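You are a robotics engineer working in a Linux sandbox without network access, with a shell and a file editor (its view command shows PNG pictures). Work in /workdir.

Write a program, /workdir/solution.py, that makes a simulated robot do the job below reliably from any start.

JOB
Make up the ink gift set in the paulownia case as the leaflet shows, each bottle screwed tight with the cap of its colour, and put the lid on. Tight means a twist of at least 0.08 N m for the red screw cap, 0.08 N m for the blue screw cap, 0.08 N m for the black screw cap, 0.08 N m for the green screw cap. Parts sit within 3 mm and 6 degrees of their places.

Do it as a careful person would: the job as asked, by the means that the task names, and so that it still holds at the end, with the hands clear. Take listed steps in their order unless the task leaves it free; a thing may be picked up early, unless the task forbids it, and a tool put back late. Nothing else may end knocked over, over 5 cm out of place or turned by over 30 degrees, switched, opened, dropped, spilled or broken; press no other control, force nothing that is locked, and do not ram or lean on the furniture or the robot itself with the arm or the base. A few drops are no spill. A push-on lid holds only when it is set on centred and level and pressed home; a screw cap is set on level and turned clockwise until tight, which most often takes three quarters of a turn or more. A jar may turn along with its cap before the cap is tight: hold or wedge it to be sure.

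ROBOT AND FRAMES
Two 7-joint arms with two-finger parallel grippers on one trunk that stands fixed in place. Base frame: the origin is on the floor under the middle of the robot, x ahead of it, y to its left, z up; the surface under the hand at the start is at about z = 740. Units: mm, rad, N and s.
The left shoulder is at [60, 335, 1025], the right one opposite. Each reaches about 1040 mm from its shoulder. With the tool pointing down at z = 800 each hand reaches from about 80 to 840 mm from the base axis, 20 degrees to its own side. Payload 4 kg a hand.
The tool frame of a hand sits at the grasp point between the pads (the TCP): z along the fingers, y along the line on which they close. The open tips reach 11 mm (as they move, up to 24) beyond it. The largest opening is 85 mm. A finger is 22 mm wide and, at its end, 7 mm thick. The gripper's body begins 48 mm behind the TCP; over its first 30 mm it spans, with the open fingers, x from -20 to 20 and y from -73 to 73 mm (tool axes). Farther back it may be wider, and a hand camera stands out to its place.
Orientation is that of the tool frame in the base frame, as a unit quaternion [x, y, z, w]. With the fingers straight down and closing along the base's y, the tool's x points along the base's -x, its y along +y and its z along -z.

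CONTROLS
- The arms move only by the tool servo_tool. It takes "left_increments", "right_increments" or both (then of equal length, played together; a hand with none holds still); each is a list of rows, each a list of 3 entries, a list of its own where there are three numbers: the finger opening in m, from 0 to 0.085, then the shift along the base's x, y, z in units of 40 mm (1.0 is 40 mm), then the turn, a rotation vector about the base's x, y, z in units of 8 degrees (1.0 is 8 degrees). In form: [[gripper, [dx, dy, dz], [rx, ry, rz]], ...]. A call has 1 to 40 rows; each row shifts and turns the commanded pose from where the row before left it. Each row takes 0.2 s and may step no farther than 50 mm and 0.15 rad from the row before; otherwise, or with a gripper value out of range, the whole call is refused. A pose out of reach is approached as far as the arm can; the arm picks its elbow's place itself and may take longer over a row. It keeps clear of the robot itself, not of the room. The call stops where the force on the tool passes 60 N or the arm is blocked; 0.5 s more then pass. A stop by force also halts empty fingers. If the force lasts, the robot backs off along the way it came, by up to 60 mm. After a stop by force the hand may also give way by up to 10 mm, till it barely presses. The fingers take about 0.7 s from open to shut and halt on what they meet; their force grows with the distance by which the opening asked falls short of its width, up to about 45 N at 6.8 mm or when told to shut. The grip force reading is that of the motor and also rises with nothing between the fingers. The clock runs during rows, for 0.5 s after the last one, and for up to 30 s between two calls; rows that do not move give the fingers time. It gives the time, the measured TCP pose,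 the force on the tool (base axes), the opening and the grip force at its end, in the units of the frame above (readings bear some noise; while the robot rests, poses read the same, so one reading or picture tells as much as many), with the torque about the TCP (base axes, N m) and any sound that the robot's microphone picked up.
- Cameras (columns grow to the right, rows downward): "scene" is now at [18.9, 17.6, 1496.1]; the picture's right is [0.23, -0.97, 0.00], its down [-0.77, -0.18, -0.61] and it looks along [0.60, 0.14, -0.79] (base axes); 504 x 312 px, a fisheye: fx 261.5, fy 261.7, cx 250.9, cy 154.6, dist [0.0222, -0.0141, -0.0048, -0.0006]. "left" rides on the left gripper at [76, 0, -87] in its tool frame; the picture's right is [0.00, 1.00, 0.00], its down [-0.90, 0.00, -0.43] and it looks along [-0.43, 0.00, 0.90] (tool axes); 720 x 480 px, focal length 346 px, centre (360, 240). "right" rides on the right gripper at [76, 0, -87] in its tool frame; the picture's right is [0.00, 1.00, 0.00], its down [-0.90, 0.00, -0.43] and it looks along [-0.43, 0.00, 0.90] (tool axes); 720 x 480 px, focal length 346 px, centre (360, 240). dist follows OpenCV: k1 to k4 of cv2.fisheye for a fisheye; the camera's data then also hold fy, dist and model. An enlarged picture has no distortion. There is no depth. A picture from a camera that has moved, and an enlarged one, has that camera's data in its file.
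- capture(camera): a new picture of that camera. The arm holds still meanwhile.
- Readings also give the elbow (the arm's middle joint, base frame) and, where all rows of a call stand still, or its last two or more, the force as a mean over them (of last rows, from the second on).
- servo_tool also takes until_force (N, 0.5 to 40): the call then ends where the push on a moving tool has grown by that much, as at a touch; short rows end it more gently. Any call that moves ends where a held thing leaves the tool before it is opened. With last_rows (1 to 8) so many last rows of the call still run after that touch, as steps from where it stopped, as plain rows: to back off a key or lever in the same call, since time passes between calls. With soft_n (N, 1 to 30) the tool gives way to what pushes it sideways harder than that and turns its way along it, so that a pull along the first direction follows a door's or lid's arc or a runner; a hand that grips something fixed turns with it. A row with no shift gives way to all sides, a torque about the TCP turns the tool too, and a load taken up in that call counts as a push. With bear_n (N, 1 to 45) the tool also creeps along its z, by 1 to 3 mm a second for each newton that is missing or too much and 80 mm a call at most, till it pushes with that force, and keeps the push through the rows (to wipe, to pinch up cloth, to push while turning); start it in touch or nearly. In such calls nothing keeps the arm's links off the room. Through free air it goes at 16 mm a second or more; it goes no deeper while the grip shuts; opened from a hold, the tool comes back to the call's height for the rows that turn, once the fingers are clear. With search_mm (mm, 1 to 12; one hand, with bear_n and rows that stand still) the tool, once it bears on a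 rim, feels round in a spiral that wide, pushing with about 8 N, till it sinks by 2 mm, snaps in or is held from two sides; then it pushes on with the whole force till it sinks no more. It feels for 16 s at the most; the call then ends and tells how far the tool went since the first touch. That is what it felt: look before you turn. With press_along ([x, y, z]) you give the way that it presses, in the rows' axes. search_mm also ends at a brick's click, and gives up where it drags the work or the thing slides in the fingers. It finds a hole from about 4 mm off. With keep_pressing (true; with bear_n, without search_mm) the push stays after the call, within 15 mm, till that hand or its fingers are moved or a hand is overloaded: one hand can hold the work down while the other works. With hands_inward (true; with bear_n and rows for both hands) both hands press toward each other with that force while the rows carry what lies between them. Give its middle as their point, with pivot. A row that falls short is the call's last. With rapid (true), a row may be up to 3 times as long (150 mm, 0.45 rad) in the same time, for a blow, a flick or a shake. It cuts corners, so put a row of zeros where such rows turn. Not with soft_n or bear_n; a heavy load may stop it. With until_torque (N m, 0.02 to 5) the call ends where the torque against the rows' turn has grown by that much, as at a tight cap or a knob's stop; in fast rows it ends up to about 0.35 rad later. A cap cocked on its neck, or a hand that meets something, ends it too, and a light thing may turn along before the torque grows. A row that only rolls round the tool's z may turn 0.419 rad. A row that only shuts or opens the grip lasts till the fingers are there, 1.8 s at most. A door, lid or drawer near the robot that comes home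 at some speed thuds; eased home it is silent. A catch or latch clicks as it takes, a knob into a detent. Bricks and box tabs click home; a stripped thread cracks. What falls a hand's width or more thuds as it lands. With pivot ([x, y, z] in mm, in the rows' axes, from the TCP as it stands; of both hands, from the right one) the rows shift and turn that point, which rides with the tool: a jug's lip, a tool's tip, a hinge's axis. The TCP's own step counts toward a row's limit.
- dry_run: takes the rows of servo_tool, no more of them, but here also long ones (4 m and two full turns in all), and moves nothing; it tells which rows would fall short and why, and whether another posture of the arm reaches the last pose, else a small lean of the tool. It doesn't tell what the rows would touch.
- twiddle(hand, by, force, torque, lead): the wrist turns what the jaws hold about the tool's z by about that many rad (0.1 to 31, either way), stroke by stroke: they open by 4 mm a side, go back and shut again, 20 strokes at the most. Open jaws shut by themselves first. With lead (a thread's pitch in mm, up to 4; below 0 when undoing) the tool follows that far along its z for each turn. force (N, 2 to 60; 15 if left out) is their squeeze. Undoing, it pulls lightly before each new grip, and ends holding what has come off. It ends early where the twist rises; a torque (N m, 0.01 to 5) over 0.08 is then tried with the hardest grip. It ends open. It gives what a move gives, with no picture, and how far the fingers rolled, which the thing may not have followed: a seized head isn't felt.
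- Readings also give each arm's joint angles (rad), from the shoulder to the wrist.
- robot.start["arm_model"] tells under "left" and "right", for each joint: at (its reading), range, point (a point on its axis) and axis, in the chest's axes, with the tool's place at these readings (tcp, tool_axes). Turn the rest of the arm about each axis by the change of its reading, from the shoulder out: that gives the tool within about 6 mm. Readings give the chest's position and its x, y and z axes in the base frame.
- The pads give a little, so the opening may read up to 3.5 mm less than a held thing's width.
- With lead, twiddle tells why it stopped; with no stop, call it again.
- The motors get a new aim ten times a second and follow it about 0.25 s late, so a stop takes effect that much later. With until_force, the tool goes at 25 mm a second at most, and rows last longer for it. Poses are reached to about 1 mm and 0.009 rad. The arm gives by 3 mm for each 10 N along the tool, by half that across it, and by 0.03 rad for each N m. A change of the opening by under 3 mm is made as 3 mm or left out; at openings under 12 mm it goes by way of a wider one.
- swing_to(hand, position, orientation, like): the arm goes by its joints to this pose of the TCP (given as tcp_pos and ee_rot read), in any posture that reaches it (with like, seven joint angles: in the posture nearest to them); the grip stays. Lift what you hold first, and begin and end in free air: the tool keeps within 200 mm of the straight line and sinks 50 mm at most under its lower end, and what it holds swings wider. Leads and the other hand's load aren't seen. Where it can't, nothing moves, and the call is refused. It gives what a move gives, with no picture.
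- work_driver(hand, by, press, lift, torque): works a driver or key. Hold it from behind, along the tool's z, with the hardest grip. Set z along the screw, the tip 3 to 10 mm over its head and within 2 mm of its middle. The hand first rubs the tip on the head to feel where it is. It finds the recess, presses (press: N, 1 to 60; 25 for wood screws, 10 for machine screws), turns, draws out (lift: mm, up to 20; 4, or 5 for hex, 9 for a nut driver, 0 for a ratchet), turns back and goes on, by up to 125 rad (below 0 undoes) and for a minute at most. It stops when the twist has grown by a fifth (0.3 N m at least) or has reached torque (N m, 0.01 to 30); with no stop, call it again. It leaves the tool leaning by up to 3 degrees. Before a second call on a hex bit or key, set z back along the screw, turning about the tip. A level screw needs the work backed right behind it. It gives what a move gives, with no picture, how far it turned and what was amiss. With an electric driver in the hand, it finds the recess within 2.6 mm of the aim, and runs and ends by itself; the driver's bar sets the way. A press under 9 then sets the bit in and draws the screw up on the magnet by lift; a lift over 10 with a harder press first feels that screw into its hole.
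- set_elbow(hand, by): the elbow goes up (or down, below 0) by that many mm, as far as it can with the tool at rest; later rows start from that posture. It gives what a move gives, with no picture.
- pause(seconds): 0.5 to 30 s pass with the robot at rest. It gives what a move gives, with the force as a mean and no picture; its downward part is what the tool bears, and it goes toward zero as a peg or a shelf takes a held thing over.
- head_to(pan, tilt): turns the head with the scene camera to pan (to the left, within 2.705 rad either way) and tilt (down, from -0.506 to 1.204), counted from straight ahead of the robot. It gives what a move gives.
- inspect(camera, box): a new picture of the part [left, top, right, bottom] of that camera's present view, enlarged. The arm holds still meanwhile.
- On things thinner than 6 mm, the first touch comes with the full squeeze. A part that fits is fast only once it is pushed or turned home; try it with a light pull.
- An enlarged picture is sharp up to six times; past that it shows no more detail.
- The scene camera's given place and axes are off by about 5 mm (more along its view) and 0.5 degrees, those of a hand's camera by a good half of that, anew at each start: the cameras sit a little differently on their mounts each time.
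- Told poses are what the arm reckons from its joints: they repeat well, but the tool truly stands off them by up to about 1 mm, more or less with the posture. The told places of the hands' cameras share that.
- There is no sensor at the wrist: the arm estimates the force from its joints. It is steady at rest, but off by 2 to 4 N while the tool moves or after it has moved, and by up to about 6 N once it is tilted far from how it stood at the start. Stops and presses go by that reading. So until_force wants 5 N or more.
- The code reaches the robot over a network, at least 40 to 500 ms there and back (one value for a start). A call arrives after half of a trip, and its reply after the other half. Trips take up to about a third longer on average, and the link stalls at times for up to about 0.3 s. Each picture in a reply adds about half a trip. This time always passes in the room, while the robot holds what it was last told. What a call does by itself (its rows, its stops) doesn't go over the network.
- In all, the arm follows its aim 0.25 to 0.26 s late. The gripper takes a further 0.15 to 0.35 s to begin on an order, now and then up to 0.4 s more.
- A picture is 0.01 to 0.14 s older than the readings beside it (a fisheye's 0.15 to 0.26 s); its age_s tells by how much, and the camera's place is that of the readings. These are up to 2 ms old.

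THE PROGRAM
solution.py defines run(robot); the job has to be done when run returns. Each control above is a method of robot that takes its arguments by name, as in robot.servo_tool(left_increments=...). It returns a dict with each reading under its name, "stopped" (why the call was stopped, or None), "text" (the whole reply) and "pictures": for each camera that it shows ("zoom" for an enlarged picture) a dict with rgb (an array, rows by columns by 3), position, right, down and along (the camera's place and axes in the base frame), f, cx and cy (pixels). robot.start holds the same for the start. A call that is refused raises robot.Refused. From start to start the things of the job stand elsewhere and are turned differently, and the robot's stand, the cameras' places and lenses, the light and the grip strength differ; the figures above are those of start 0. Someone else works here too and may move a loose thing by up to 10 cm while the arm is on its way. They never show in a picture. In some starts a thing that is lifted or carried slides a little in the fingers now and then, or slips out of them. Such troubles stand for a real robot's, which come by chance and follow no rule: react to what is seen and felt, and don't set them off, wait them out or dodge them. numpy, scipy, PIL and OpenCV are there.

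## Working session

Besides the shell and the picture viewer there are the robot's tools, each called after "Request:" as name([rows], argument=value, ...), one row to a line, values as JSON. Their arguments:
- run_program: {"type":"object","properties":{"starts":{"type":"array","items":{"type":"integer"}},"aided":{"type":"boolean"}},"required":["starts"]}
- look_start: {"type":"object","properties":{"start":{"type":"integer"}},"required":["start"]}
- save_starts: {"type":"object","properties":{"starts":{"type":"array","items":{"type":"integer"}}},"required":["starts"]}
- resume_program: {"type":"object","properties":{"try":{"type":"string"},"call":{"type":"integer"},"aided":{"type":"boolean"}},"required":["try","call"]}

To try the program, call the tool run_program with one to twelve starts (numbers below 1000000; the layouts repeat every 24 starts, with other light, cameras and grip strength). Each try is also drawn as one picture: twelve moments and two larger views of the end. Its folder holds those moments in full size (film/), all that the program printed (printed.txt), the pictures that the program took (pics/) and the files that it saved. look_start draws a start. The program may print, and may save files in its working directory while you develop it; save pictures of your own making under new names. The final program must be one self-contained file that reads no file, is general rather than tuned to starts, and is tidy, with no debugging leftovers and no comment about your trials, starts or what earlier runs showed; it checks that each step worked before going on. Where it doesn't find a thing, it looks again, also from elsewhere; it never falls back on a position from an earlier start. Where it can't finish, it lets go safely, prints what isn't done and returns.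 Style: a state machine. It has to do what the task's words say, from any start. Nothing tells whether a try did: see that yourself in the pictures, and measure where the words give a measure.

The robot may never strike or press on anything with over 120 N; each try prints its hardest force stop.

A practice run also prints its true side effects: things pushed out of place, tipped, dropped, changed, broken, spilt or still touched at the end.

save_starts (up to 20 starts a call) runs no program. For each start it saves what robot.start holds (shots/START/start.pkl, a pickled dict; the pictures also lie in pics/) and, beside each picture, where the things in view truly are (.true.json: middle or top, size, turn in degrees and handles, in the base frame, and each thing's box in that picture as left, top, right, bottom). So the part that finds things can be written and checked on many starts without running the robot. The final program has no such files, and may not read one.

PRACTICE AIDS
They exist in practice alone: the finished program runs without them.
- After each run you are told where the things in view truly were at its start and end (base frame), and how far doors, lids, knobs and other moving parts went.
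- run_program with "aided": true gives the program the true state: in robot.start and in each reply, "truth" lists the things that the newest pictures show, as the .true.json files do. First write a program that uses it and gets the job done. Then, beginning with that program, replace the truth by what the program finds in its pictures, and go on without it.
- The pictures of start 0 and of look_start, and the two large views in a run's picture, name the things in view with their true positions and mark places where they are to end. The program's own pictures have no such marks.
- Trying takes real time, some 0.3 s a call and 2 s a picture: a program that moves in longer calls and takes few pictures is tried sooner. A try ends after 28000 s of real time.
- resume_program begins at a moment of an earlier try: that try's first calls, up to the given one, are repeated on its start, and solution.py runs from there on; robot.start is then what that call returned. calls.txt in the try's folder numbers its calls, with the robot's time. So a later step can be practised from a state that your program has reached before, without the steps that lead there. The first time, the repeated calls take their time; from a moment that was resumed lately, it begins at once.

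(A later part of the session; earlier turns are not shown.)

```bash
cd /workdir && cat src/00* src/10* src/20*
```

```text
import dataclasses
import enum
import functools
import itertools

import cv2
import numpy as np
from scipy import ndimage, optimize
from scipy.spatial import cKDTree
from scipy.spatial.transform import Rotation

UP = np.array([0.0, 0.0, 1.0])
DEG = np.pi / 180


# ---------------------------------------------------------------- geometry

def frame(position=(0, 0, 0), rotvec=(0, 0, 0)):
    """A 4 x 4 pose from a position and a rotation vector."""
    pose = np.eye(4)
    pose[:3, :3] = Rotation.from_rotvec(rotvec).as_matrix()
    pose[:3, 3] = position
    return pose


def upright(x, y, z, yaw=0.0):
    return frame((x, y, z), (0, 0, yaw))


def inverse(pose):
    out = np.eye(4)
    out[:3, :3] = pose[:3, :3].T
    out[:3, 3] = -pose[:3, :3].T @ pose[:3, 3]
    return out


def carry(pose, points):
    """Points given in the frame `pose`, expressed in its parent frame."""
    return np.asarray(points, float) @ pose[:3, :3].T + pose[:3, 3]


def shifted(pose, shift):
    return frame(shift) @ pose


def turned(pose, rotvec, about):
    """The pose turned by a rotation vector (parent axes) about a point."""
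    return frame(about) @ frame(rotvec=rotvec) @ frame(-np.asarray(about, float)) @ pose


def rotvec_of(pose):
    return Rotation.from_matrix(pose[:3, :3]).as_rotvec()


def yaw_of(pose):
    return np.arctan2(pose[1, 0] - pose[0, 1], pose[0, 0] + pose[1, 1])


def tilt_of(pose):
    return np.arccos(np.clip(pose[2, 2], -1, 1))


def wrap(angle, period=2 * np.pi):
    return (angle + period / 2) % period - period / 2


def norm(vectors):
    return np.linalg.norm(vectors, axis=-1)


def unit(vectors):
    return vectors / np.maximum(norm(vectors), 1e-9)[..., None]


def grid(*axes):
    """All combinations of the given values, one to a row."""
    return np.stack(np.meshgrid(*axes, indexing="ij"), -1).reshape(-1, len(axes))


def spread(reach, step):
    """Values from -reach to reach that include zero."""
    count = int(np.ceil(reach / step))
    return np.linspace(-reach, reach, 2 * count + 1)


class Shape:
    """A rigid thing: boxes and upright cylinders that fill it, and points on its edges."""

    def __init__(self):
        self.boxes, self.cylinders, self.flanks = [], [], []
        self.points, self.tangents = np.zeros((0, 3)), np.zeros((0, 3))

    def _add(self, points, tangents):
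        self.points = np.vstack([self.points, points])
        self.tangents = np.vstack([self.tangents, np.broadcast_to(tangents, points.shape)])
        return self

    def line(self, start, end, count):
        start, end = np.array(start, float), np.array(end, float)
        along = (np.arange(count)[:, None] + 0.5) / count
        return self._add(start + along * (end - start), unit(end - start))

    def rectangle(self, xs, ys, z, counts):
        for y in ys:
            self.line((xs[0], y, z), (xs[1], y, z), counts[0])
        for x in xs:
            self.line((x, ys[0], z), (x, ys[1], z), counts[1])
        return self

    def posts(self, xs, ys, zs, count):
        for x, y in itertools.product(xs, ys):
            self.line((x, y, zs[0]), (x, y, zs[1]), count)
        return self

    def ring(self, radius, z, count, x=0.0, y=0.0):
        angle = np.arange(count) * 2 * np.pi / count
        cos, sin, zero = np.cos(angle), np.sin(angle), np.zeros(count)
        return self._add(np.c_[x + radius * cos, y + radius * sin, zero + z], np.c_[-sin, cos, zero])

    def box(self, xs, ys, zs, counts=None):
        """A solid box; with counts, also its twelve edges."""
        self.boxes.append(np.sort(np.array([xs, ys, zs], float)).T)
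        if counts:
            for z in zs:
                self.rectangle(xs, ys, z, counts)
            self.posts(xs, ys, zs, counts[2])
        return self

    def cylinder(self, radius, zs, count=0):
        """A solid cylinder on the z axis; with count, also the outline of its flanks."""
        self.cylinders.append((radius, *zs))
        if count:
            self.flanks.append((radius, np.linspace(*zs, 2 * count + 1)[1::2]))
        return self

    def edges(self, eye):
        """Edge points and their tangents that the shape itself doesn't hide from the eye."""
        points, tangents = [self.points], [self.tangents]
        for radius, heights in self.flanks:
            half = np.arccos(min(1.0, radius / max(norm(eye[:2]), 1e-6)))
            for angle in np.arctan2(eye[1], eye[0]) + np.array([-half, half]):
                points.append(grid([radius * np.cos(angle)], [radius * np.sin(angle)], heights))
                tangents.append(np.tile(UP, (len(heights), 1)))
        points, tangents = np.vstack(points), np.vstack(tangents)
        seen = ~self.hides(points, eye, -0.05)
        return points[seen], tangents[seen]

    def hides(self, points, eye, margin):
        """Which lines of sight from the eye to the points cross the shape grown by margin."""
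        ray = eye - points
        ray = np.where(np.abs(ray) < 1e-9, 1e-9, ray)
        hidden = np.zeros(len(points), bool)
        for low, high in self.boxes:
            a, b = (low - margin - points) / ray, (high + margin - points) / ray
            enter, leave = np.minimum(a, b).max(1), np.maximum(a, b).min(1)
            hidden |= np.maximum(enter, 0) < np.minimum(leave, 1)
        for radius, low, high in self.cylinders:
            a, b = ((z - points[:, 2]) / ray[:, 2] for z in (low - margin, high + margin))
            square = (ray[:, :2] ** 2).sum(1)
            middle = -(points[:, :2] * ray[:, :2]).sum(1) / square
            room = middle ** 2 - ((points[:, :2] ** 2).sum(1) - (radius + margin) ** 2) / square
            half = np.sqrt(np.maximum(room, 0))
            enter = np.maximum(np.minimum(a, b), middle - half)
            leave = np.minimum(np.maximum(a, b), middle + half)
            hidden |= np.maximum(enter, 0) < np.minimum(leave, 1)
        return hidden

    def distance(self, points):
        """The signed distance of points from the shape."""
        excess = [np.maximum(low - points, points - high) for low, high in self.boxes]
        excess += [np.stack([norm(points[..., :2]) - radius,
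                             np.maximum(low - points[..., 2], points[..., 2] - high)], -1)
                   for radius, low, high in self.cylinders]
        return np.min([norm(np.maximum(e, 0)) + np.minimum(e.max(-1), 0) for e in excess], 0)

    def hull(self):
        """Points that span the shape: the corners of its boxes and rings on its cylinders."""
        rings = Shape()
        for radius, *heights in self.cylinders:
            for height in heights:
                rings.ring(radius, height, 16)
        return np.vstack([rings.points, *(grid(*box.T) for box in self.boxes)])


# ---------------------------------------------------------------- the things (mm)
# Each has its origin in the middle of its foot and its length along x.

TABLE = 740.0
FLOOR, LEDGE, RIM = 5.0, 28.0, 36.0
CELL_Y, LONG_GROOVE_Y, BED_Y = -20.0, 4.5, 24.5
CELLS = (-98.0, -49.0, 0.0, 49.0, 98.0)
GROOVES = (-73.5, -24.5, 24.5, 73.5)
PEN_AXIS = 4.0


def both(half, middle=0.0):
    return (middle - half, middle + half)


def case_shape():
    shape = Shape().box(both(130), both(52), (0, FLOOR))
    shape.rectangle(both(130), both(52), LEDGE, (30, 14)).posts(both(130), both(52), (0, LEDGE), 4)
    shape.rectangle(both(125), both(47), RIM, (30, 14)).rectangle(both(120), both(42), RIM, (30, 14))
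    for sign in (-1, 1):
        for length, width, height in ((125, 47, RIM), (130, 52, LEDGE)):
            shape.box(both(length), (sign * 42, sign * width), (0, height))
            shape.box((sign * 120, sign * length), both(width), (0, height))
    shape.posts(both(120), both(2.8, LONG_GROOVE_Y), (12, RIM), 4)
    for groove, cell in zip(GROOVES, CELLS):
        shape.posts(both(2.8, groove), [-42], (12, RIM), 3).ring(8.9, FLOOR, 16, cell, -16)
    return shape


def long_divider_shape():
    shape = Shape().box(both(122), both(2.5), (0, 30), (44, 2, 8))
    for groove in GROOVES:
        shape.posts(both(2.8, groove), [-2.5], (0, 30), 4)
    return shape


def bed_shape():
    shape = Shape().box(both(119), both(16.5), (0, 12))
    shape.rectangle(both(119), both(16.5), 0, (20, 4)).posts(both(119), both(16.5), (0, 24), 4)
    shape.rectangle((-8, 22), both(16.5), 12, (6, 0)).posts((-8, 22), both(16.5), (12, 24), 2)
    for sign, gap in ((-1, -8), (1, 22)):
        shape.rectangle((gap, sign * 119), both(16.5), 24, (16, 8))
        shape.rectangle((gap, sign * 82), both(6.5), 24, (10, 3))
        shape.box((gap, sign * 119), both(16.5), (0, 24))
    return shape


def rest_shape():
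    shape = Shape().box(both(60), both(16), (0, 5)).rectangle(both(48), both(16), 5, (20, 0))
    for along, across in itertools.product((-1, 1), repeat=2):
        xs, ys = (along * 48, along * 60), (across * 5.7, across * 16)
        shape.box(xs, ys, (0, 18)).rectangle(xs, ys, 18, (3, 3))
    return shape.posts(both(60), both(16), (0, 18), 3)


def bottle_shape():
    shape = Shape().box(both(21.3), both(21.3), (0, 30.5)).box(both(18), both(18), (30.5, 34))
    shape.rectangle(both(21.3), both(21.3), 30.5, (12, 12)).rectangle(both(18), both(18), 34, (10, 10))
    shape.rectangle(both(21.3), both(21.3), 0.3, (8, 8)).posts(both(21.3), both(21.3), (0, 30), 5)
    return shape.ring(8.4, 50.6, 28).cylinder(10, (34, 50.4))


def cup_shape():
    shape = Shape().ring(21, 48, 36).ring(18.5, 48, 36).ring(21, 36, 24).ring(21, 41, 24)
    return shape.cylinder(21, (8, 48), 8).cylinder(19, (0, 8))


def leaflet_shape():
    """Its foot as a solid, and lines over all of its leaning face."""
    shape = Shape().box(both(210), (0, 30), (0, 40))
    for height in range(0, 280, 20):
        shape.line((-215, 0.5 * height, height), (215, 0.5 * height, height), 30)
    return shape


def lid_shape():
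    shape = Shape().box(both(130), both(52), (0, 38), (30, 14, 5))
    return shape.box(both(45), both(7), (38, 52), (16, 4, 3))


@dataclasses.dataclass(eq=False)
class Kind:
    """What a sort of thing looks like and how it is handled."""

    shape: Shape
    sides: int = 2            # yaws in a full turn at which its outline is the same; 0 if round
    width: float = 0.0        # between the pads
    tips: float = 0.0         # height of the finger tips over its foot in a grip
    spots: tuple = (0.0,)     # where along its length it may be gripped
    entry: float = 31.0       # height over its place at which it meets the case
    drop: float = 0.0         # height over its place at which the fingers have no more room

    def yaws(self):
        return np.arange(0, 360 / self.sides, 3 * self.sides) * DEG if self.sides else np.zeros(1)


CASE = Kind(case_shape())
LEAFLET = Kind(leaflet_shape())
RACK = Kind(Shape().box(both(131.5), both(46), (0, 17), (30, 12, 3)))
REST = Kind(rest_shape())
LONG_DIVIDER = Kind(long_divider_shape(), width=5, tips=14)
SHORT_DIVIDER = Kind(Shape().box(both(24), both(2.5), (0, 30), (14, 3, 8)), width=5, tips=14)
BED = Kind(bed_shape(), width=33, tips=16, spots=(-22, 36), drop=16)
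PEN = Kind(Shape().box(both(79), both(4), (0, 8)), width=7, tips=0, spots=(7,), entry=15, drop=5)
BOTTLE = Kind(bottle_shape(), sides=4, width=20, tips=36.5)
CAP = Kind(Shape().ring(12.2, 15.8, 36).ring(12.5, 0, 24).cylinder(12.5, (0, 15.5), 4),
           sides=0, width=25, tips=3, entry=13, drop=6.2)
CUP = Kind(cup_shape(), sides=0, width=42, tips=34)
LID = Kind(lid_shape(), width=14, tips=40, entry=8)


@dataclasses.dataclass(eq=False)
class Thing:
    name: str
    kind: Kind
    colours: tuple
    place: np.ndarray = None  # where it belongs, in the frame of the case
    pose: np.ndarray = None   # where it was last seen
    packed: bool = False

    @property
    def shape(self):
        return self.kind.shape

    @property
    def position(self):
        return self.pose[:3, 3]


def parts_in_order():
    """The parts in the order of the leaflet."""
    wood, inks = ("brown wood",), [("red", "wine"), ("blue",), ("black",), ("green",)]
    return [
        Thing("long divider", LONG_DIVIDER, wood, upright(0, LONG_GROOVE_Y, FLOOR)),
        *(Thing(f"short divider {number}", SHORT_DIVIDER, wood, upright(x, CELL_Y, FLOOR, 90 * DEG))
          for number, x in enumerate(GROOVES, 1)),
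        Thing("pen bed", BED, ("wine", "red"), upright(0, BED_Y, FLOOR)),
        Thing("pen", PEN, (), upright(0, BED_Y, FLOOR + 18)),
        *(Thing(f"{ink[0]} bottle", BOTTLE, ink, upright(x, CELL_Y, FLOOR)) for ink, x in zip(inks, CELLS)),
        *(Thing(f"{ink[0]} cap", CAP, ink, upright(x, CELL_Y, FLOOR + 37.7)) for ink, x in zip(inks, CELLS)),
        Thing("cup", CUP, ("white",), upright(CELLS[-1], CELL_Y, FLOOR)),
        Thing("lid", LID, ("pale wood", "white"), upright(0, 0, LEDGE)),
    ]


def finger_reach(opening):
    """How far the finger tips stand beyond the TCP."""
    return float(np.interp(opening, (0, 12, 25, 43, 60, 85), (23.8, 24.1, 23.6, 21.8, 18.7, 11.0)))


def gripper_shape(opening):
    """The gripper in the tool frame."""
    shape, half, tip = Shape(), opening / 2, finger_reach(opening)
    for sign in (-1, 1):
        shape.box(both(11), (sign * half, sign * (half + 7)), (tip - 7, tip))
        shape.box(both(11), (sign * half, sign * (half + 13.5)), (tip - 40, tip - 6))
        shape.box(both(19), (sign * half / 2, sign * (half + 33)), (tip - 55, tip - 40))
        shape.box(both(19), (0, sign * (half / 2 + 46)), (tip - 72, tip - 55))
    return shape.box(both(20), both(72), (-90, -48))


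def hand_shape(opening):
    """The gripper with its camera and the wrist."""
    return gripper_shape(opening).box((45, 105), both(50), (-135, -80)).cylinder(46, (-350, -75))

cat: 'src/00*': No such file or directory
```

```bash
cd /workdir && cat src/30* src/35* src/37* src/40*
```

```text
# ---------------------------------------------------------------- seeing edges

DIRECTIONS = 8
TRIALS = 60000


def slack(shift, degrees):
    """How far a pose may be off: along three axes and about them."""
    return np.r_[np.broadcast_to(shift, 3), np.broadcast_to(degrees, 3) * DEG]


def change(amounts):
    return frame(amounts[:3], amounts[3:])


class View:
    """A picture, the place of its camera, and what may stand in its way as (shape, pose)."""

    def __init__(self, picture, camera_error, hiders):
        axes = np.c_[picture["right"], picture["down"], picture["along"]]
        self.told = frame(picture["position"], rotvec_of(axes))
        self.pose = self.told @ camera_error
        self.focal, self.centre = picture["f"], np.array([picture["cx"], picture["cy"]]) - 0.5
        self.image = cv2.GaussianBlur(np.asarray(picture["rgb"], np.float32), (0, 0), 0.7)
        self.hiders = list(hiders)

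    @property
    def eye(self):
        return self.pose[:3, 3]

    def project(self, points, camera=None):
        ahead = carry(inverse(self.pose if camera is None else camera), points)
        return self.centre + self.focal * ahead[..., :2] / np.maximum(ahead[..., 2:], 1.0)

    def sample(self, pixels):
        return cv2.remap(self.image, pixels.astype(np.float32), None, cv2.INTER_CUBIC,
                         borderMode=cv2.BORDER_REPLICATE)

    def shows(self, points, others=(), margin=1.0):
        """Which points lie in the picture with nothing known in front of them."""
        pixels = self.project(points)
        shown = ((pixels > 4) & (pixels < np.array(self.image.shape[1::-1]) - 5)).all(1)
        for shape, pose in [*self.hiders, *others]:
            back = inverse(pose)
            shown[shown] = ~shape.hides(carry(back, points[shown]), carry(back, self.eye), margin)
        return shown

    def outline(self, shape, pose, others):
        """The shape's edge points in view, their pixels, and the directions across the edges."""
        points, tangents = shape.edges(carry(inverse(pose), self.eye))
        shown = self.shows(carry(pose, points), others)
        points, tangents = points[shown], tangents[shown]
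        pixels = self.project(carry(pose, points))
        along = unit(self.project(carry(pose, points + 0.1 * tangents)) - pixels)
        return points, pixels, along[:, ::-1] * (1, -1)

    def edge_maps(self):
        """For each direction, how clearly an edge runs across it at each pixel, from 0 to 1."""
        light = cv2.GaussianBlur(self.image.mean(2), (0, 0), 3) + 25
        slopes = [cv2.Sobel(self.image, cv2.CV_32F, *order, scale=1 / 8) for order in ((1, 0), (0, 1))]
        xx, xy, yy = (np.einsum("ijk,ijk->ij", a, b) / light ** 2
                      for a, b in itertools.combinations_with_replacement(slopes, 2))
        maps = []
        for angle in np.arange(DIRECTIONS) * 2 * np.pi / DIRECTIONS:
            across = (xx - yy) * float(np.cos(angle)) + 2 * xy * float(np.sin(angle))
            strength = np.sqrt(np.maximum(cv2.GaussianBlur(across, (0, 0), 1.0), 0))
            maps.append(strength / (strength + 0.08))
        return np.pad(np.stack(maps)[:, 1:-1, 1:-1], ((0, 0), (1, 1), (1, 1)))

    def edginess(self, pixels, normals):
        direction = np.rint(np.arctan2(normals[:, 1], normals[:, 0]) / np.pi * DIRECTIONS).astype(int)
        spots = np.clip(np.rint(pixels), 0, np.array(self.image.shape[1::-1]) - 1).astype(np.int32)
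        return self.edge_maps[direction % DIRECTIONS, spots[..., 1], spots[..., 0]]


class Match:
    """The edges found in one view within `reach` pixels of those of a shape."""

    def __init__(self, view, shape, pose, reach, others=()):
        self.view = view
        self.points, self.pixels, self.normals = view.outline(shape, pose, others)
        self.found = np.zeros(len(self.points), bool)
        if not len(self.points):
            return
        steps = spread(reach + 1, 0.5)
        lines = self.pixels[:, None] + steps[:, None] * self.normals[:, None]
        along = self.normals[:, None, ::-1] * (1, -1)
        profile = np.mean([view.sample(lines + side * along) for side in range(-2, 3)], 0)
        slope = norm(profile[:, 2:] - profile[:, :-2]) / (profile.mean((1, 2))[:, None] + 25)
        before, middle, after = slope[:, :-2], slope[:, 1:-1], slope[:, 2:]
        peak = (middle >= before) & (middle > after) & (middle > 0.035)
        merit = peak * np.sqrt(middle) * np.exp(-(steps[2:-2] / reach) ** 2)
        offset = steps[2:-2] + 0.25 * (after - before) / np.maximum(2 * middle - before - after, 1e-6)
        self.found = peak.any(1)
        offset = np.take_along_axis(offset, merit.argmax(1)[:, None], 1)
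        self.pixels = self.pixels + self.found[:, None] * offset * self.normals

    def errors(self, pose, camera=None):
        off = self.view.project(carry(pose, self.points), camera) - self.pixels
        return (off * self.normals).sum(1)[self.found]


def settle(errors, guess):
    """Least squares that discounts outliers. Each unknown is expected within -1 and 1."""
    same = np.eye(len(guess))
    for _ in range(3):
        error = errors(guess)
        slope = np.stack([errors(guess + step) - error for step in 1e-3 * same]) / 1e-3
        weighed = slope / (1 + (error / 0.6) ** 2)
        guess = guess - np.linalg.solve(weighed @ slope.T + 4 * same, weighed @ error + 4 * guess)
    return guess


def rough_fits(shape, placed, views, others):
    """Tries poses all over the slack; yields the best few that differ, as shares of the slack."""
    outlines = [view.outline(shape, placed(np.zeros(6)), others) for view in views]
    drifts = [np.stack([view.project(carry(placed(step), points))
                        - view.project(carry(placed(-step), points)) for step in np.eye(6) / 2])
              for view, (points, _, _) in zip(views, outlines)]
    drift = np.concatenate(drifts, 1).reshape(6, -1)
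    squares, ways = np.linalg.eigh(2 * drift @ drift.T / max(drift.shape[1], 1))
    sweeps, spans = np.sqrt(np.abs(squares)), np.abs(ways).sum(0)
    step = 1.5
    while np.prod(2 * (sweeps * spans // step) + 1) > TRIALS:
        step *= 1.05
    spots = grid(*[np.arange(-count, count + 1) for count in sweeps * spans // step]) * step
    trials = spots / np.maximum(sweeps, 1e-9) @ ways.T
    spots, trials = (values[np.abs(trials).max(1) < 1.05] for values in (spots, trials))
    merit = sum(view.edginess(pixels[::2] + np.tensordot(trials, drift[:, ::2], 1), normals[::2]).sum(1)
                for view, (_, pixels, normals), drift in zip(views, outlines, drifts))
    merit = (merit + 1e-6) * (1 - 0.03 * norm(trials) ** 2)
    worthwhile = 0.8 * merit.max()
    for _ in range(5):
        best = merit.argmax()
        if merit[best] > worthwhile:
            yield trials[best]
        merit[norm(spots - spots[best]) < max(4, 1.8 * step)] = 0


def fit(shape, pose, views, play, pivot=None, others=()):
    """Lays the shape's edges on those in the views, moving it within `play` in the pivot's axes.

    Gives the pose and the share of its edges in view that the pictures bear out.
    """
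    pivot = pose if pivot is None else pivot
    offset = inverse(pivot) @ pose

    def placed(shares):
        return pivot @ change(shares * play) @ offset

    def errors(shares):
        moved = placed(shares)
        return np.concatenate([match.errors(moved) for match in matches])

    results = []
    for shares in rough_fits(shape, placed, views, others):
        for reach in (4, 3, 2, 2):
            matches = [Match(view, shape, placed(shares), reach, others) for view in views]
            shares = settle(errors, shares)
        expected = max(sum(len(match.points) for match in matches), 12)
        results.append((placed(shares), np.exp(-errors(shares) ** 4).sum() / expected))
    return max(results, key=lambda result: result[1])


def calibrate(views, case):
    """Finds how a camera sits on its mount, and the case, from views of it from several sides."""
    shape, mount, stand = CASE.shape, slack(7, 0.7), slack((30, 30, 0.1), (0.01, 0.01, 4))
    fits = [fit(shape, case, [view], slack((20, 20, 8), (0.5, 0.5, 2))) for view in views]
    matches = [Match(view, shape, pose, 2) for view, (pose, _) in zip(views, fits)]

    def errors(shares):
        error, moved = change(shares[:6] * mount), case @ change(shares[6:] * stand)
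        return np.concatenate([match.errors(moved, match.view.told @ error) for match in matches])

    best = np.zeros(12)
    for leniency in (10, 3, 1):
        best = settle(lambda shares: errors(shares) / leniency, best)
    share = (np.abs(errors(best)) < 1).sum() / max(sum(len(match.points) for match in matches), 100)
    return change(best[:6] * mount), case @ change(best[6:] * stand), share


# ---------------------------------------------------------------- seeing colours
# A tone is red over green, blue over green and brightness: logarithms, counted from the table's.

COLOURS = {  # typical tone, its scatter
    "table": ((0.0, 0.0, -0.05), (0.06, 0.06, 0.3)),
    "black": ((0.1, -0.14, -0.75), (0.08, 0.08, 0.4)),
    "white": ((0.11, -0.15, 0.4), (0.06, 0.06, 0.35)),
    "red": ((1.1, -0.17, -0.05), (0.35, 0.09, 0.45)),
    "green": ((-0.4, -0.62, -0.2), (0.25, 0.2, 0.45)),
    "blue": ((-0.15, 0.42, -0.15), (0.25, 0.17, 0.45)),
    "wine": ((0.95, 0.09, -0.65), (0.25, 0.09, 0.35)),
    "pale wood": ((0.23, -0.32, 0.55), (0.07, 0.08, 0.4)),
    "brown wood": ((0.48, -0.47, 0.0), (0.13, 0.11, 0.55)),
}
TABLE_X, TABLE_Y = (200.0, 980.0), (-700.0, 720.0)


def disc(radius):
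    return cv2.getStructuringElement(cv2.MORPH_ELLIPSE, (2 * radius + 1,) * 2)


def tones(colours):
    logs = np.log(np.maximum(colours, 0) + 8)
    return np.stack([logs[..., 0] - logs[..., 1], logs[..., 2] - logs[..., 1], logs.mean(-1)], -1)


def table_tone(view):
    """The table is the bluest of what fills much of the picture."""
    points = grid(np.arange(*TABLE_X, 12), np.arange(*TABLE_Y, 12), [TABLE])
    pixels = np.vstack([view.project(points[view.shows(points)]), view.centre])
    tone = tones(view.sample(pixels[None])[0])
    blueness = tone[:, 1] - tone[:, 0]
    return np.median(tone[blueness > np.percentile(blueness, 85) - 0.2], 0)


def likeness(view, pixels):
    """For each colour, how surely the pixels are of it."""
    tone = tones(view.sample(pixels)) - table_tone(view)
    odds = {name: (1 + (((tone - typical) / scatter) ** 2).sum(-1) / 6) ** -5
            for name, (typical, scatter) in COLOURS.items()}
    total = sum(odds.values()) + 1e-3
    return {name: (odd / total).astype(np.float32) for name, odd in odds.items()}


class TableMap:
    """The colours of one view, laid out on the table as seen from above."""

    STEP = 2.5

    def __init__(self, view):
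        self.view = view
        axes = np.arange(*TABLE_X, self.STEP), np.arange(*TABLE_Y, self.STEP)
        points = grid(*axes, [TABLE])
        self.points = points.reshape(*map(len, axes), 3)
        self.shown = view.shows(points).reshape(self.points.shape[:2])
        self.colours = {name: layer * self.shown
                        for name, layer in likeness(view, view.project(self.points)).items()}

    def stencils(self, hull, place, yaws):
        """For each yaw, weights for the inside of a thing's outline and for a band around it."""
        eye = self.view.eye - place
        hulls = np.stack([carry(upright(0, 0, 0, yaw), hull) for yaw in yaws])
        outlines = (eye + (hulls - eye) * eye[2] / (eye[2] - hulls[..., 2:]))[..., 1::-1] / self.STEP
        half = int(np.abs(outlines).max()) + 5
        stencils = []
        for outline in outlines:
            inside = np.zeros((2 * half + 1,) * 2, np.uint8)
            cv2.fillConvexPoly(inside, cv2.convexHull(np.rint(outline + half).astype(np.int32)), 1)
            near, far = (cv2.dilate(inside, disc(radius)) for radius in (1, 4))
            stencils.append([np.float32(mask / mask.sum()) for mask in (inside, far - near)])
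        return stencils, half

    def search(self, hull, colours, yaws, known):
        """Where patches of the colours, other than the known ones, have the outline of the hull.

        Gives (merit, pose), the best first.
        """
        own = sum(self.colours[colour] for colour in colours)
        patchy = own > 0.1
        own[patchy] *= self.view.shows(self.points[patchy], known, margin=3)
        layers = own, (self.colours["table"] + 1 - own) / 2
        patches = cv2.morphologyEx(np.uint8(own > 0.4), cv2.MORPH_CLOSE, disc(2))
        _, _, boxes, middles = cv2.connectedComponentsWithStats(patches)
        least = 0.3 * cv2.contourArea(cv2.convexHull(np.float32(hull[:, :2] / self.STEP)))
        finds = []
        for (column, row, width, height, area), middle in zip(boxes[1:], middles[1:].astype(int)):
            if area < least:
                continue
            stencils, half = self.stencils(hull, self.points[middle[1], middle[0]], yaws)
            window = np.s_[row:row + height + 2 * half, column:column + width + 2 * half]
            inside, around = (np.pad(layer, half)[window] for layer in layers)
            merits = np.stack([cv2.matchTemplate(inside, inner, cv2.TM_CCORR)
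                               * cv2.matchTemplate(around, outer, cv2.TM_CCORR) for inner, outer in stencils])
            places = self.points[row:row + height, column:column + width]
            for _ in range(2):
                turn, down, right = best = np.unravel_index(merits.argmax(), merits.shape)
                finds.append((merits[best], upright(*places[down, right], yaws[turn])))
                merits[:, norm(places - places[down, right]) < np.ptp(hull[:, 1])] = 0
        return sorted((find for find in finds if find[0] > 0.15), key=lambda find: -find[0])


def glint_fit(view, pose, play):
    """Lays the glass pen's pattern of glints on the picture. Gives the pose and how well it fits."""
    step = 0.5
    along, across = np.meshgrid(spread(90, step), spread(8, step))
    radius = np.interp(along, (-79, -77, 20, 21, 52, 53, 62, 80), (-1, 2, 4, -1, -1, 3.5, 4, -0.1))
    glinting = np.abs(across) <= radius
    pattern = np.float32(glinting / glinting.sum() - ~glinting / (~glinting).sum())
    shifts = spread(round(play[0]), step), spread(round(play[1]), step)
    strip = np.meshgrid(spread(90 + shifts[0][-1], step), spread(8 + shifts[1][-1], step), [PEN_AXIS])
    results = []
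    for yaw in spread(play[5], 0.6 * DEG):
        trial = pose @ upright(0, 0, 0, yaw)
        points = carry(trial, np.concatenate(strip, -1))
        light = tones(view.sample(view.project(points)))[..., 2]
        glints = np.clip(cv2.morphologyEx(light, cv2.MORPH_TOPHAT, np.ones((1, 9))) / 0.15, 0, 1) ** 2
        shown = view.shows(points.reshape(-1, 3)).reshape(light.shape)
        merits = cv2.matchTemplate(np.float32(np.where(shown, glints - 0.12, 0)), pattern, cv2.TM_CCORR)
        _, merit, _, (x, y) = cv2.minMaxLoc(merits)
        results.append((trial @ frame((shifts[0][x], shifts[1][y], 0)), merit))
    return max(results, key=lambda result: result[1])


# ---------------------------------------------------------------- telling front from back

def groove_evidence(view, pose):
    """Above zero where the long divider's front shows its grooves."""
    edginess = []
    for aside in (0, 12):
        lines = Shape()
        for groove in GROOVES:
            lines.posts(both(2.8, groove + aside), [-2.5], (2, 28), 8)
        _, pixels, normals = view.outline(lines, pose, ())
        edginess.append(view.edginess(pixels, normals).sum() / max(len(pixels), 1))
    return edginess[0] - edginess[1] - 0.1


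def label_evidence(view, pose):
    """Above zero where the bottle's front shows its label."""
    points = carry(pose, grid(spread(13, 1), [-21.6], np.arange(10, 25)))
    colours = likeness(view, view.project(points)[None])
    shown = view.shows(points)
    return (colours["white"] + colours["pale wood"])[0, shown].sum() / max(shown.sum(), 40) - 0.4


def brand_evidence(view, pose):
    """Above zero where the lid's brand mark is on its left, so that it reads from the front."""
    busy = []
    for middle in (-85, 85):
        points = carry(pose, np.concatenate(np.meshgrid(middle + spread(32, 1), spread(36, 1), [38]), -1))
        light = tones(view.sample(view.project(points)))[..., 2]
        strokes = cv2.morphologyEx(light, cv2.MORPH_BLACKHAT, np.ones((1, 7)))
        busy.append(strokes.ravel()[view.shows(points.reshape(-1, 3))].sum())
    return (busy[0] - busy[1]) / (sum(busy) + 1e-6)


FRONT_EVIDENCE = {LONG_DIVIDER: groove_evidence, BOTTLE: label_evidence}


# ---------------------------------------------------------------- the scene

def level_slack(shift, degrees):
    """The slack of a thing that stands on its foot."""
    return slack((shift, shift, 0.8), (0.1, 0.1, degrees))


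HALF_TURN = upright(0, 0, 0, np.pi)


class Scene:
    """What is known of the things on the table."""

    def __init__(self):
        self.case = Thing("case", CASE, ("pale wood", "white"))
        self.rack = Thing("divider rack", RACK, ("brown wood",))
        self.rest = Thing("pen rest", REST, ("brown wood",))
        self.leaflet = Thing("leaflet", LEAFLET, ("pale wood", "white"))
        self.parts = parts_in_order()
        self.things = [self.case, self.rack, self.rest, self.leaflet, *self.parts]

    def others(self, *left_out):
        return [thing for thing in self.things if thing.pose is not None and thing not in left_out]

    def solids(self, *left_out):
        return [(thing.shape, thing.pose) for thing in self.others(*left_out)]

    def of_kind(self, *kinds):
        return [thing for kind in kinds for thing in self.things if thing.kind is kind]

    def candidates(self, thing, maps):
        """Places where the colours and the outline suggest the thing, as (view, merit, pose)."""
        known = [(other.shape, other.pose) for other in self.others(thing)
                 if set(other.colours) & set(thing.colours)]
        return [(table_map.view, merit, pose) for table_map in maps for merit, pose
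                in table_map.search(thing.shape.hull(), thing.colours, thing.kind.yaws(), known)[:3]]

    def locate(self, thing, maps):
        """Looks for a thing that stands on the table. Notes where, and tells whether it is there."""
        play = level_slack(9, 3 * thing.kind.sides)
        finds = []
        for view, merit, rough in self.candidates(thing, maps):
            for yaw in np.arange(0, 90, 22.5 if thing.kind is BOTTLE else 90) * DEG:
                pose, share = fit(thing.shape, rough @ upright(0, 0, 0, yaw), [view], play,
                                  others=self.solids(thing))
                finds.append((merit * share ** 3, merit, share, pose))
        trace("locate", thing, sorted(finds, key=lambda find: -find[0]))
        finds = [find for find in finds if find[1] > 0.2 and find[2] > 0.48]
        if finds:
            thing.pose = max(finds, key=lambda find: find[0])[3]
        return bool(finds)

    def refine(self, thing, view, play, guess=None):
        """Measures a thing anew near where it is expected. Tells whether it is there."""
        guess = thing.pose if guess is None else guess
        pose, share = fit(thing.shape, guess, [view], play, others=self.solids(thing))
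        trace("refine", thing, view, guess, pose, share, self.solids(thing))
        if share > 0.6:
            thing.pose = pose
        return share > 0.6

    def survey(self, maps):
        """Finds what stands on the table, the large things first."""
        for thing in self.of_kind(LID, RACK, BED, REST, LEAFLET, BOTTLE, CUP, CAP):
            if thing is self.leaflet:
                self.find_leaflet(maps)
            elif not thing.packed:
                self.locate(thing, maps)

    def find_leaflet(self, maps):
        finds = self.candidates(self.leaflet, maps)
        if finds:
            pose = max(finds, key=lambda find: find[1])[2]
            self.leaflet.pose = pose if pose[0, 1] > 0 else pose @ HALF_TURN

    def orient(self, thing, view):
        """Settles which way round a nearly symmetric thing stands."""
        others, fits = self.solids(thing), []
        for turn in (np.eye(4), HALF_TURN):
            pose, share = fit(thing.shape, thing.pose @ turn, [view], level_slack(1.5, 1), others=others)
            fits.append((pose, (share - 0.5) * len(view.outline(thing.shape, pose, others)[0])))
        trace("orient", thing, fits)
        thing.pose = max(fits, key=lambda result: result[1])[0]

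    def fill_rack(self, view):
        """Notes the dividers in the slots of the rack; the long one shows which side is which."""
        long, *shorts = self.of_kind(LONG_DIVIDER, SHORT_DIVIDER)
        slot = frame((0, 30, 8))
        self.rack.pose = max(
            (self.rack.pose, self.rack.pose @ HALF_TURN), key=lambda rack:
            fit(long.shape, rack @ slot, [view], level_slack(3, 1), others=[(RACK.shape, rack)])[1])
        long.pose = self.rack.pose @ slot
        for short, x in zip(shorts, (-90, -30, 30, 90)):
            short.pose = self.rack.pose @ upright(x, -14, 8, 90 * DEG)
```

```bash
cd /workdir && cat src/50* src/60*
```

```text
# ---------------------------------------------------------------- the arms

DOWN = frame(rotvec=(0, np.pi, 0))
WRIST = np.array([0.0, 0.0, -309.4])
REACH = 722.0
PARK = np.array([300.0, 480.0, 1050.0])
ROW_SHIFT, ROW_TURN, CALL_ROWS = 44.0, 0.14, 40


def pointing_down(position, yaw):
    """A tool pose with the fingers down; at yaw 0 the camera is on the robot's side."""
    return upright(*position, yaw) @ DOWN


def heading(tool):
    return yaw_of(tool @ DOWN)


def lean_of(tool):
    """The rotation vector that leans the tool out of the vertical."""
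    return rotvec_of(tool @ inverse(pointing_down((0, 0, 0), heading(tool))))


def between(start, end, share):
    pose = frame(rotvec=share * rotvec_of(end @ inverse(start))) @ start
    pose[:3, 3] = start[:3, 3] + share * (end[:3, 3] - start[:3, 3])
    return pose


def paced(poses, pace, turn=ROW_TURN):
    """One pose for each row along a path, starting and ending gently."""
    costs = [max(norm(b[:3, 3] - a[:3, 3]) / pace, norm(rotvec_of(b @ inverse(a))) / turn, 1e-6)
             for a, b in zip(poses, poses[1:])]
    marks = np.r_[0, np.cumsum(costs)]
    ease = 0.35 if pace > 12 else 1.0
    for count in itertools.count(1):
        rank = np.minimum(np.arange(count), np.arange(count)[::-1])
        steps = np.minimum(1.0, ease * (rank + 1))
        if steps.sum() >= marks[-1]:
            break
    spots = np.interp(np.cumsum(steps) / steps.sum() * marks[-1], marks, np.arange(len(poses)))
    legs = np.minimum(spots.astype(int), len(poses) - 2)
    return [between(poses[leg], poses[leg + 1], spot - leg) for leg, spot in zip(legs, spots)]


class Hand:
    """One arm with its gripper and camera."""

    def __init__(self, robot, name):
        self.robot, self.name = robot, name
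        self.side = 1 if name == "left" else -1
        self.shoulder = np.array([60.0, 335.0 * self.side, 1025.0])
        self.camera_error = np.eye(4)
        self.read(robot.start)
        self.aim, self.grip = self.pose.copy(), 85.0

    def read(self, reply):
        turn = Rotation.from_quat(reply[self.name + "_ee_rot"]).as_rotvec()
        self.pose = frame(reply[self.name + "_tcp_pos"], turn)
        self.force = np.array(reply[self.name + "_ft_force"])
        self.torque = np.array(reply[self.name + "_wrist_torque"])
        self.opening = reply[self.name + "_opening"]
        self.last_joint = reply[self.name + "_joint angles"][6]
        self.elbow = np.array(reply[self.name + "_elbow"])
        self.report = reply["text"]

    def solids(self):
        """The hand, the forearm and the upper arm as (shape, pose)."""
        solids = [(hand_shape(self.opening), self.pose)]
        for end in (carry(self.pose, WRIST), self.shoulder):
            turn = Rotation.align_vectors([end - self.elbow], [UP])[0].as_rotvec()
            solids.append((Shape().cylinder(65, (-60, norm(end - self.elbow) + 50)), frame(self.elbow, turn)))
        return solids

    def overreach(self, tool):
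        """By how much the wrist would lie beyond the stretched arm."""
        return norm(carry(tool, WRIST) - self.shoulder) - REACH

    def inward(self, point):
        return unit((self.shoulder - point) * (1, 1, 0))

    def pulled_in(self, tool):
        """The pose, moved toward the shoulder as far as the reach demands."""
        for _ in range(4):
            tool = shifted(tool, self.inward(carry(tool, WRIST)) * max(0.0, self.overreach(tool)))
        return tool

    def bearing(self, tool):
        away = -self.inward(carry(tool, WRIST))
        return np.arctan2(away[1], away[0])

    def winding(self, tool):
        """How far the last joint is wound from its outer stop, from 0 to a full turn."""
        return (self.side * (heading(tool) - self.bearing(tool)) + 8 * DEG) % (2 * np.pi)

    def unwound_heading(self, tool):
        return self.bearing(tool) + self.side * (self.winding(tool) - 8 * DEG)

    def present_heading(self):
        """The heading of the aim, counted on from the side that the wrist is really wound to."""
        expected = self.bearing(self.aim) + self.side * (2.75 - self.last_joint) / 0.9
        return expected + wrap(heading(self.aim) - expected)

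    def play(self, poses, **options):
        """Runs through the poses, a row for each. Tells whether all rows were run."""
        for first in range(0, len(poses), CALL_ROWS):
            rows = []
            for pose in poses[first:first + CALL_ROWS]:
                shift = np.round(pose[:3, 3] - self.aim[:3, 3], 1)
                turn = rotvec_of(pose @ inverse(self.aim))
                rows.append([self.grip / 1000, (shift / 40).tolist(), (turn / (8 * DEG)).tolist()])
                self.aim = frame(self.aim[:3, 3] + shift, rotvec_of(pose))
            reply = self.robot.servo_tool(**{self.name + "_increments": rows}, **options)
            self.read(reply)
            trace("play", self, len(rows), options, reply)
            if reply["stopped"] or "stopped in row" in self.report:
                self.aim = self.pose.copy()
                return False
        return True

    def move(self, *poses, pace=ROW_SHIFT, rest=0, **options):
        path = paced([self.aim, *poses], pace)
        return self.play(path + path[-1:] * rest, **options)

    def move_exactly(self, goal, pace=12):
        """Moves through free air and corrects what is left of the error."""
        self.move(goal, pace=pace, rest=2)
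        for _ in range(2):
            shift, turn = self.pose[:3, 3] - goal[:3, 3], rotvec_of(self.pose @ inverse(goal))
            shift, turn = shift * (np.abs(shift) > 0.7), turn * (np.abs(turn) > 0.35 * DEG)
            if shift.any() or turn.any():
                self.aim = shifted(turned(goal, turn, goal[:3, 3]), shift)
                self.move(goal, pace=pace, rest=2)

    def look(self, box=None):
        """A picture from the hand's camera; with a box, an enlarged one."""
        if box is None:
            picture = self.robot.capture(camera=self.name)["pictures"][self.name]
        else:
            picture = self.robot.inspect(camera=self.name, box=box)["pictures"]["zoom"]
        return View(picture, self.camera_error, [(gripper_shape(self.opening), self.pose)])

        if opening != self.grip:
            self.grip = float(opening)
            self.play([self.aim])

    def route(self, goal, height, detour=0.0):
        """Up to the height, across with the wrist kept within its range, and down to the goal.

        With a detour, the hand crosses and turns that much nearer to the robot.
        """
        yaws = self.present_heading(), self.unwound_heading(goal)
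        ends = [np.r_[pose[:2, 3], max(height, pose[2, 3])] for pose in (self.aim, goal)]
        leans = lean_of(self.aim), lean_of(goal)
        poses = []
        for share in np.linspace(0, 1, 25):
            place, yaw, lean = (a + share * (b - a) for a, b in (ends, yaws, leans))
            poses.append(turned(pointing_down(place, yaw), lean, place))
        poses = [poses[0], *(shifted(pose, (-detour, 0, 0)) for pose in poses), poses[-1]]
        return [self.pulled_in(pose) for pose in poses] + [goal]

    def spread_elbow(self):
        """Swings the elbow outward, where it doesn't block the head's view."""
        axis = unit(carry(self.pose, WRIST) - self.shoulder)
        bend = np.cross(axis, np.cross(self.elbow - self.shoulder, axis))
        swivel = np.arctan2(self.side * np.cross(axis, bend)[2], bend[2])
        wanted = 65 * DEG - 0.2 * self.winding(self.pose)
        if 2 * DEG < swivel < wanted - 15 * DEG:
            self.read(self.robot.set_elbow(hand=self.name, by=norm(bend) * (np.cos(wanted) - np.cos(swivel))))
            self.aim = self.pose

    def park(self):
        goal = pointing_down(PARK * (1, self.side, 1), self.side * 45 * DEG)
        self.move(*self.route(goal, TABLE + 150))


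class Head:
    """The head with the scene camera."""

    EYE = np.array([20.0, 0.0, 1495.0])
    FOCAL, CENTRE = 261.0, np.array([252, 156])

    def __init__(self, robot, hands):
        self.robot, self.hands = robot, hands
        self.camera_error = np.eye(4)

    def look(self, point, span):
        """An enlarged picture that is about `span` wide at the point."""
        away = point - self.EYE
        self.robot.head_to(pan=float(np.arctan2(away[1], away[0])),
                           tilt=float(min(np.arctan2(-away[2], norm(away[:2])), 1.2)))
        half = int(np.clip(self.FOCAL * np.arctan(span / 2 / norm(away)), 42, 150))
        box = np.r_[self.CENTRE - half, self.CENTRE + half].tolist()
        picture = self.robot.inspect(camera="scene", box=box)["pictures"]["zoom"]
        return View(picture, self.camera_error, [solid for hand in self.hands for solid in hand.solids()])


# ---------------------------------------------------------------- planning

CARRY_HEIGHT = TABLE + 75
PINCH = 6.0
FINGER_ROOM = 16.0
LEANS = sorted(grid(spread(24, 3), spread(14, 1)) * DEG, key=lambda lean: norm(lean * (1, 4)))


@dataclasses.dataclass
class Grasp:
    hand: Hand
    tool: np.ndarray   # the tool as the fingers close
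    hold: np.ndarray   # the thing in the tool frame once it is lifted
    direct: bool       # whether the thing can go into the case without a new grip


def clearance(shape, pose, things):
    """The gap between a shape and the nearest of the things."""
    points = np.vstack([carry(thing.pose, np.vstack([thing.shape.points, thing.shape.hull()]))
                        for thing in things] + [np.zeros((0, 3))])
    return shape.distance(carry(inverse(pose), points)).min(initial=100)


def leaned_into_reach(hand, tool, about):
    """The pose, leaned about a point toward the shoulder until the arm reaches it."""
    axis = np.cross(UP, hand.inward(about))
    for degrees in range(0, 42, 2):
        pose = turned(tool, axis * degrees * DEG, about)
        if hand.overreach(pose) <= 0:
            break
    return hand.pulled_in(pose)


def viewpoint(hand, point, yaw, height=175.0):
    """A tool pose from which the camera sees the point clear of the fingers."""
    tool = pointing_down((*point[:2], TABLE + height), yaw) @ frame((20, 0, 0))
    return leaned_into_reach(hand, tool, point)


def grasp_at(hand, thing, spot, yaw, case):
    """The grasp with the least lean that the hand reaches, if any."""
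    kind = thing.kind
    back = frame((0, 0, PINCH - finger_reach(kind.width)))
    for pitch, roll in LEANS:
        pinch = pointing_down((spot, 0, kind.tips + PINCH + 11 * (abs(pitch) + abs(roll))), yaw)
        pitched = frame(rotvec=(0, pitch, 0)) @ back
        tool = thing.pose @ pinch @ frame(rotvec=(roll, 0, 0)) @ pitched
        short_by = hand.overreach(shifted(tool, 20 * UP))
        if short_by <= 0:
            above = shifted(case @ thing.place, (kind.entry + 8) * UP) @ pinch @ pitched
            direct = hand.overreach(above) <= 0 and (kind.width < 15 or not (pitch or roll))
            return Grasp(hand, tool, inverse(pinch @ pitched), direct)
        if short_by > 130 and not (pitch or roll):
            break
    return None


def plan_grasp(scene, hands, thing):
    """The grasp that keeps clear of the neighbours, leans least and needs no second grip."""
    kind = thing.kind
    neighbours = scene.others(thing, *{PEN: [scene.rest]}.get(kind, []),
                              *([scene.rack] if kind.width < 6 else []))
    shape = hand_shape(kind.width + FINGER_ROOM)

    def cost(grasp):
        roll, pitch, _ = lean_of(grasp.tool) @ grasp.tool[:3, :3] / DEG
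        facing = grasp.tool if kind.sides != 2 else HALF_TURN @ grasp.tool
        return (max(0.0, 12 - clearance(shape, grasp.tool, neighbours)) ** 2 / 8
                + abs(pitch) / 4 + abs(roll) + (0 if grasp.direct else 30 if kind.width < 10 else 4)
                + grasp.hand.overreach(grasp.tool) / 100
                + abs(wrap(heading(facing) - grasp.hand.bearing(grasp.tool) - grasp.hand.side * 0.6)) / 10)

    yaws = np.arange(0, 360, 180 if kind.sides == 2 else 15) * DEG
    grasps = [grasp_at(hand, thing, spot, yaw, scene.case.pose)
              for hand, spot, yaw in itertools.product(hands, kind.spots, yaws)]
    return min(filter(None, grasps), key=cost, default=None)


def free_spot(scene, thing):
    """A pose on the bare table, within easy reach of both hands, to set a thing down."""
    poses = [upright(x, y, TABLE, yaw_of(thing.pose)) for x, y in grid(range(290, 480, 20), spread(200, 20))]
    return max(poses, key=lambda pose: min(clearance(thing.shape, pose, scene.others(thing)), 50)
               - norm(pose[:2, 3] - (430, 0)) / 20)
```

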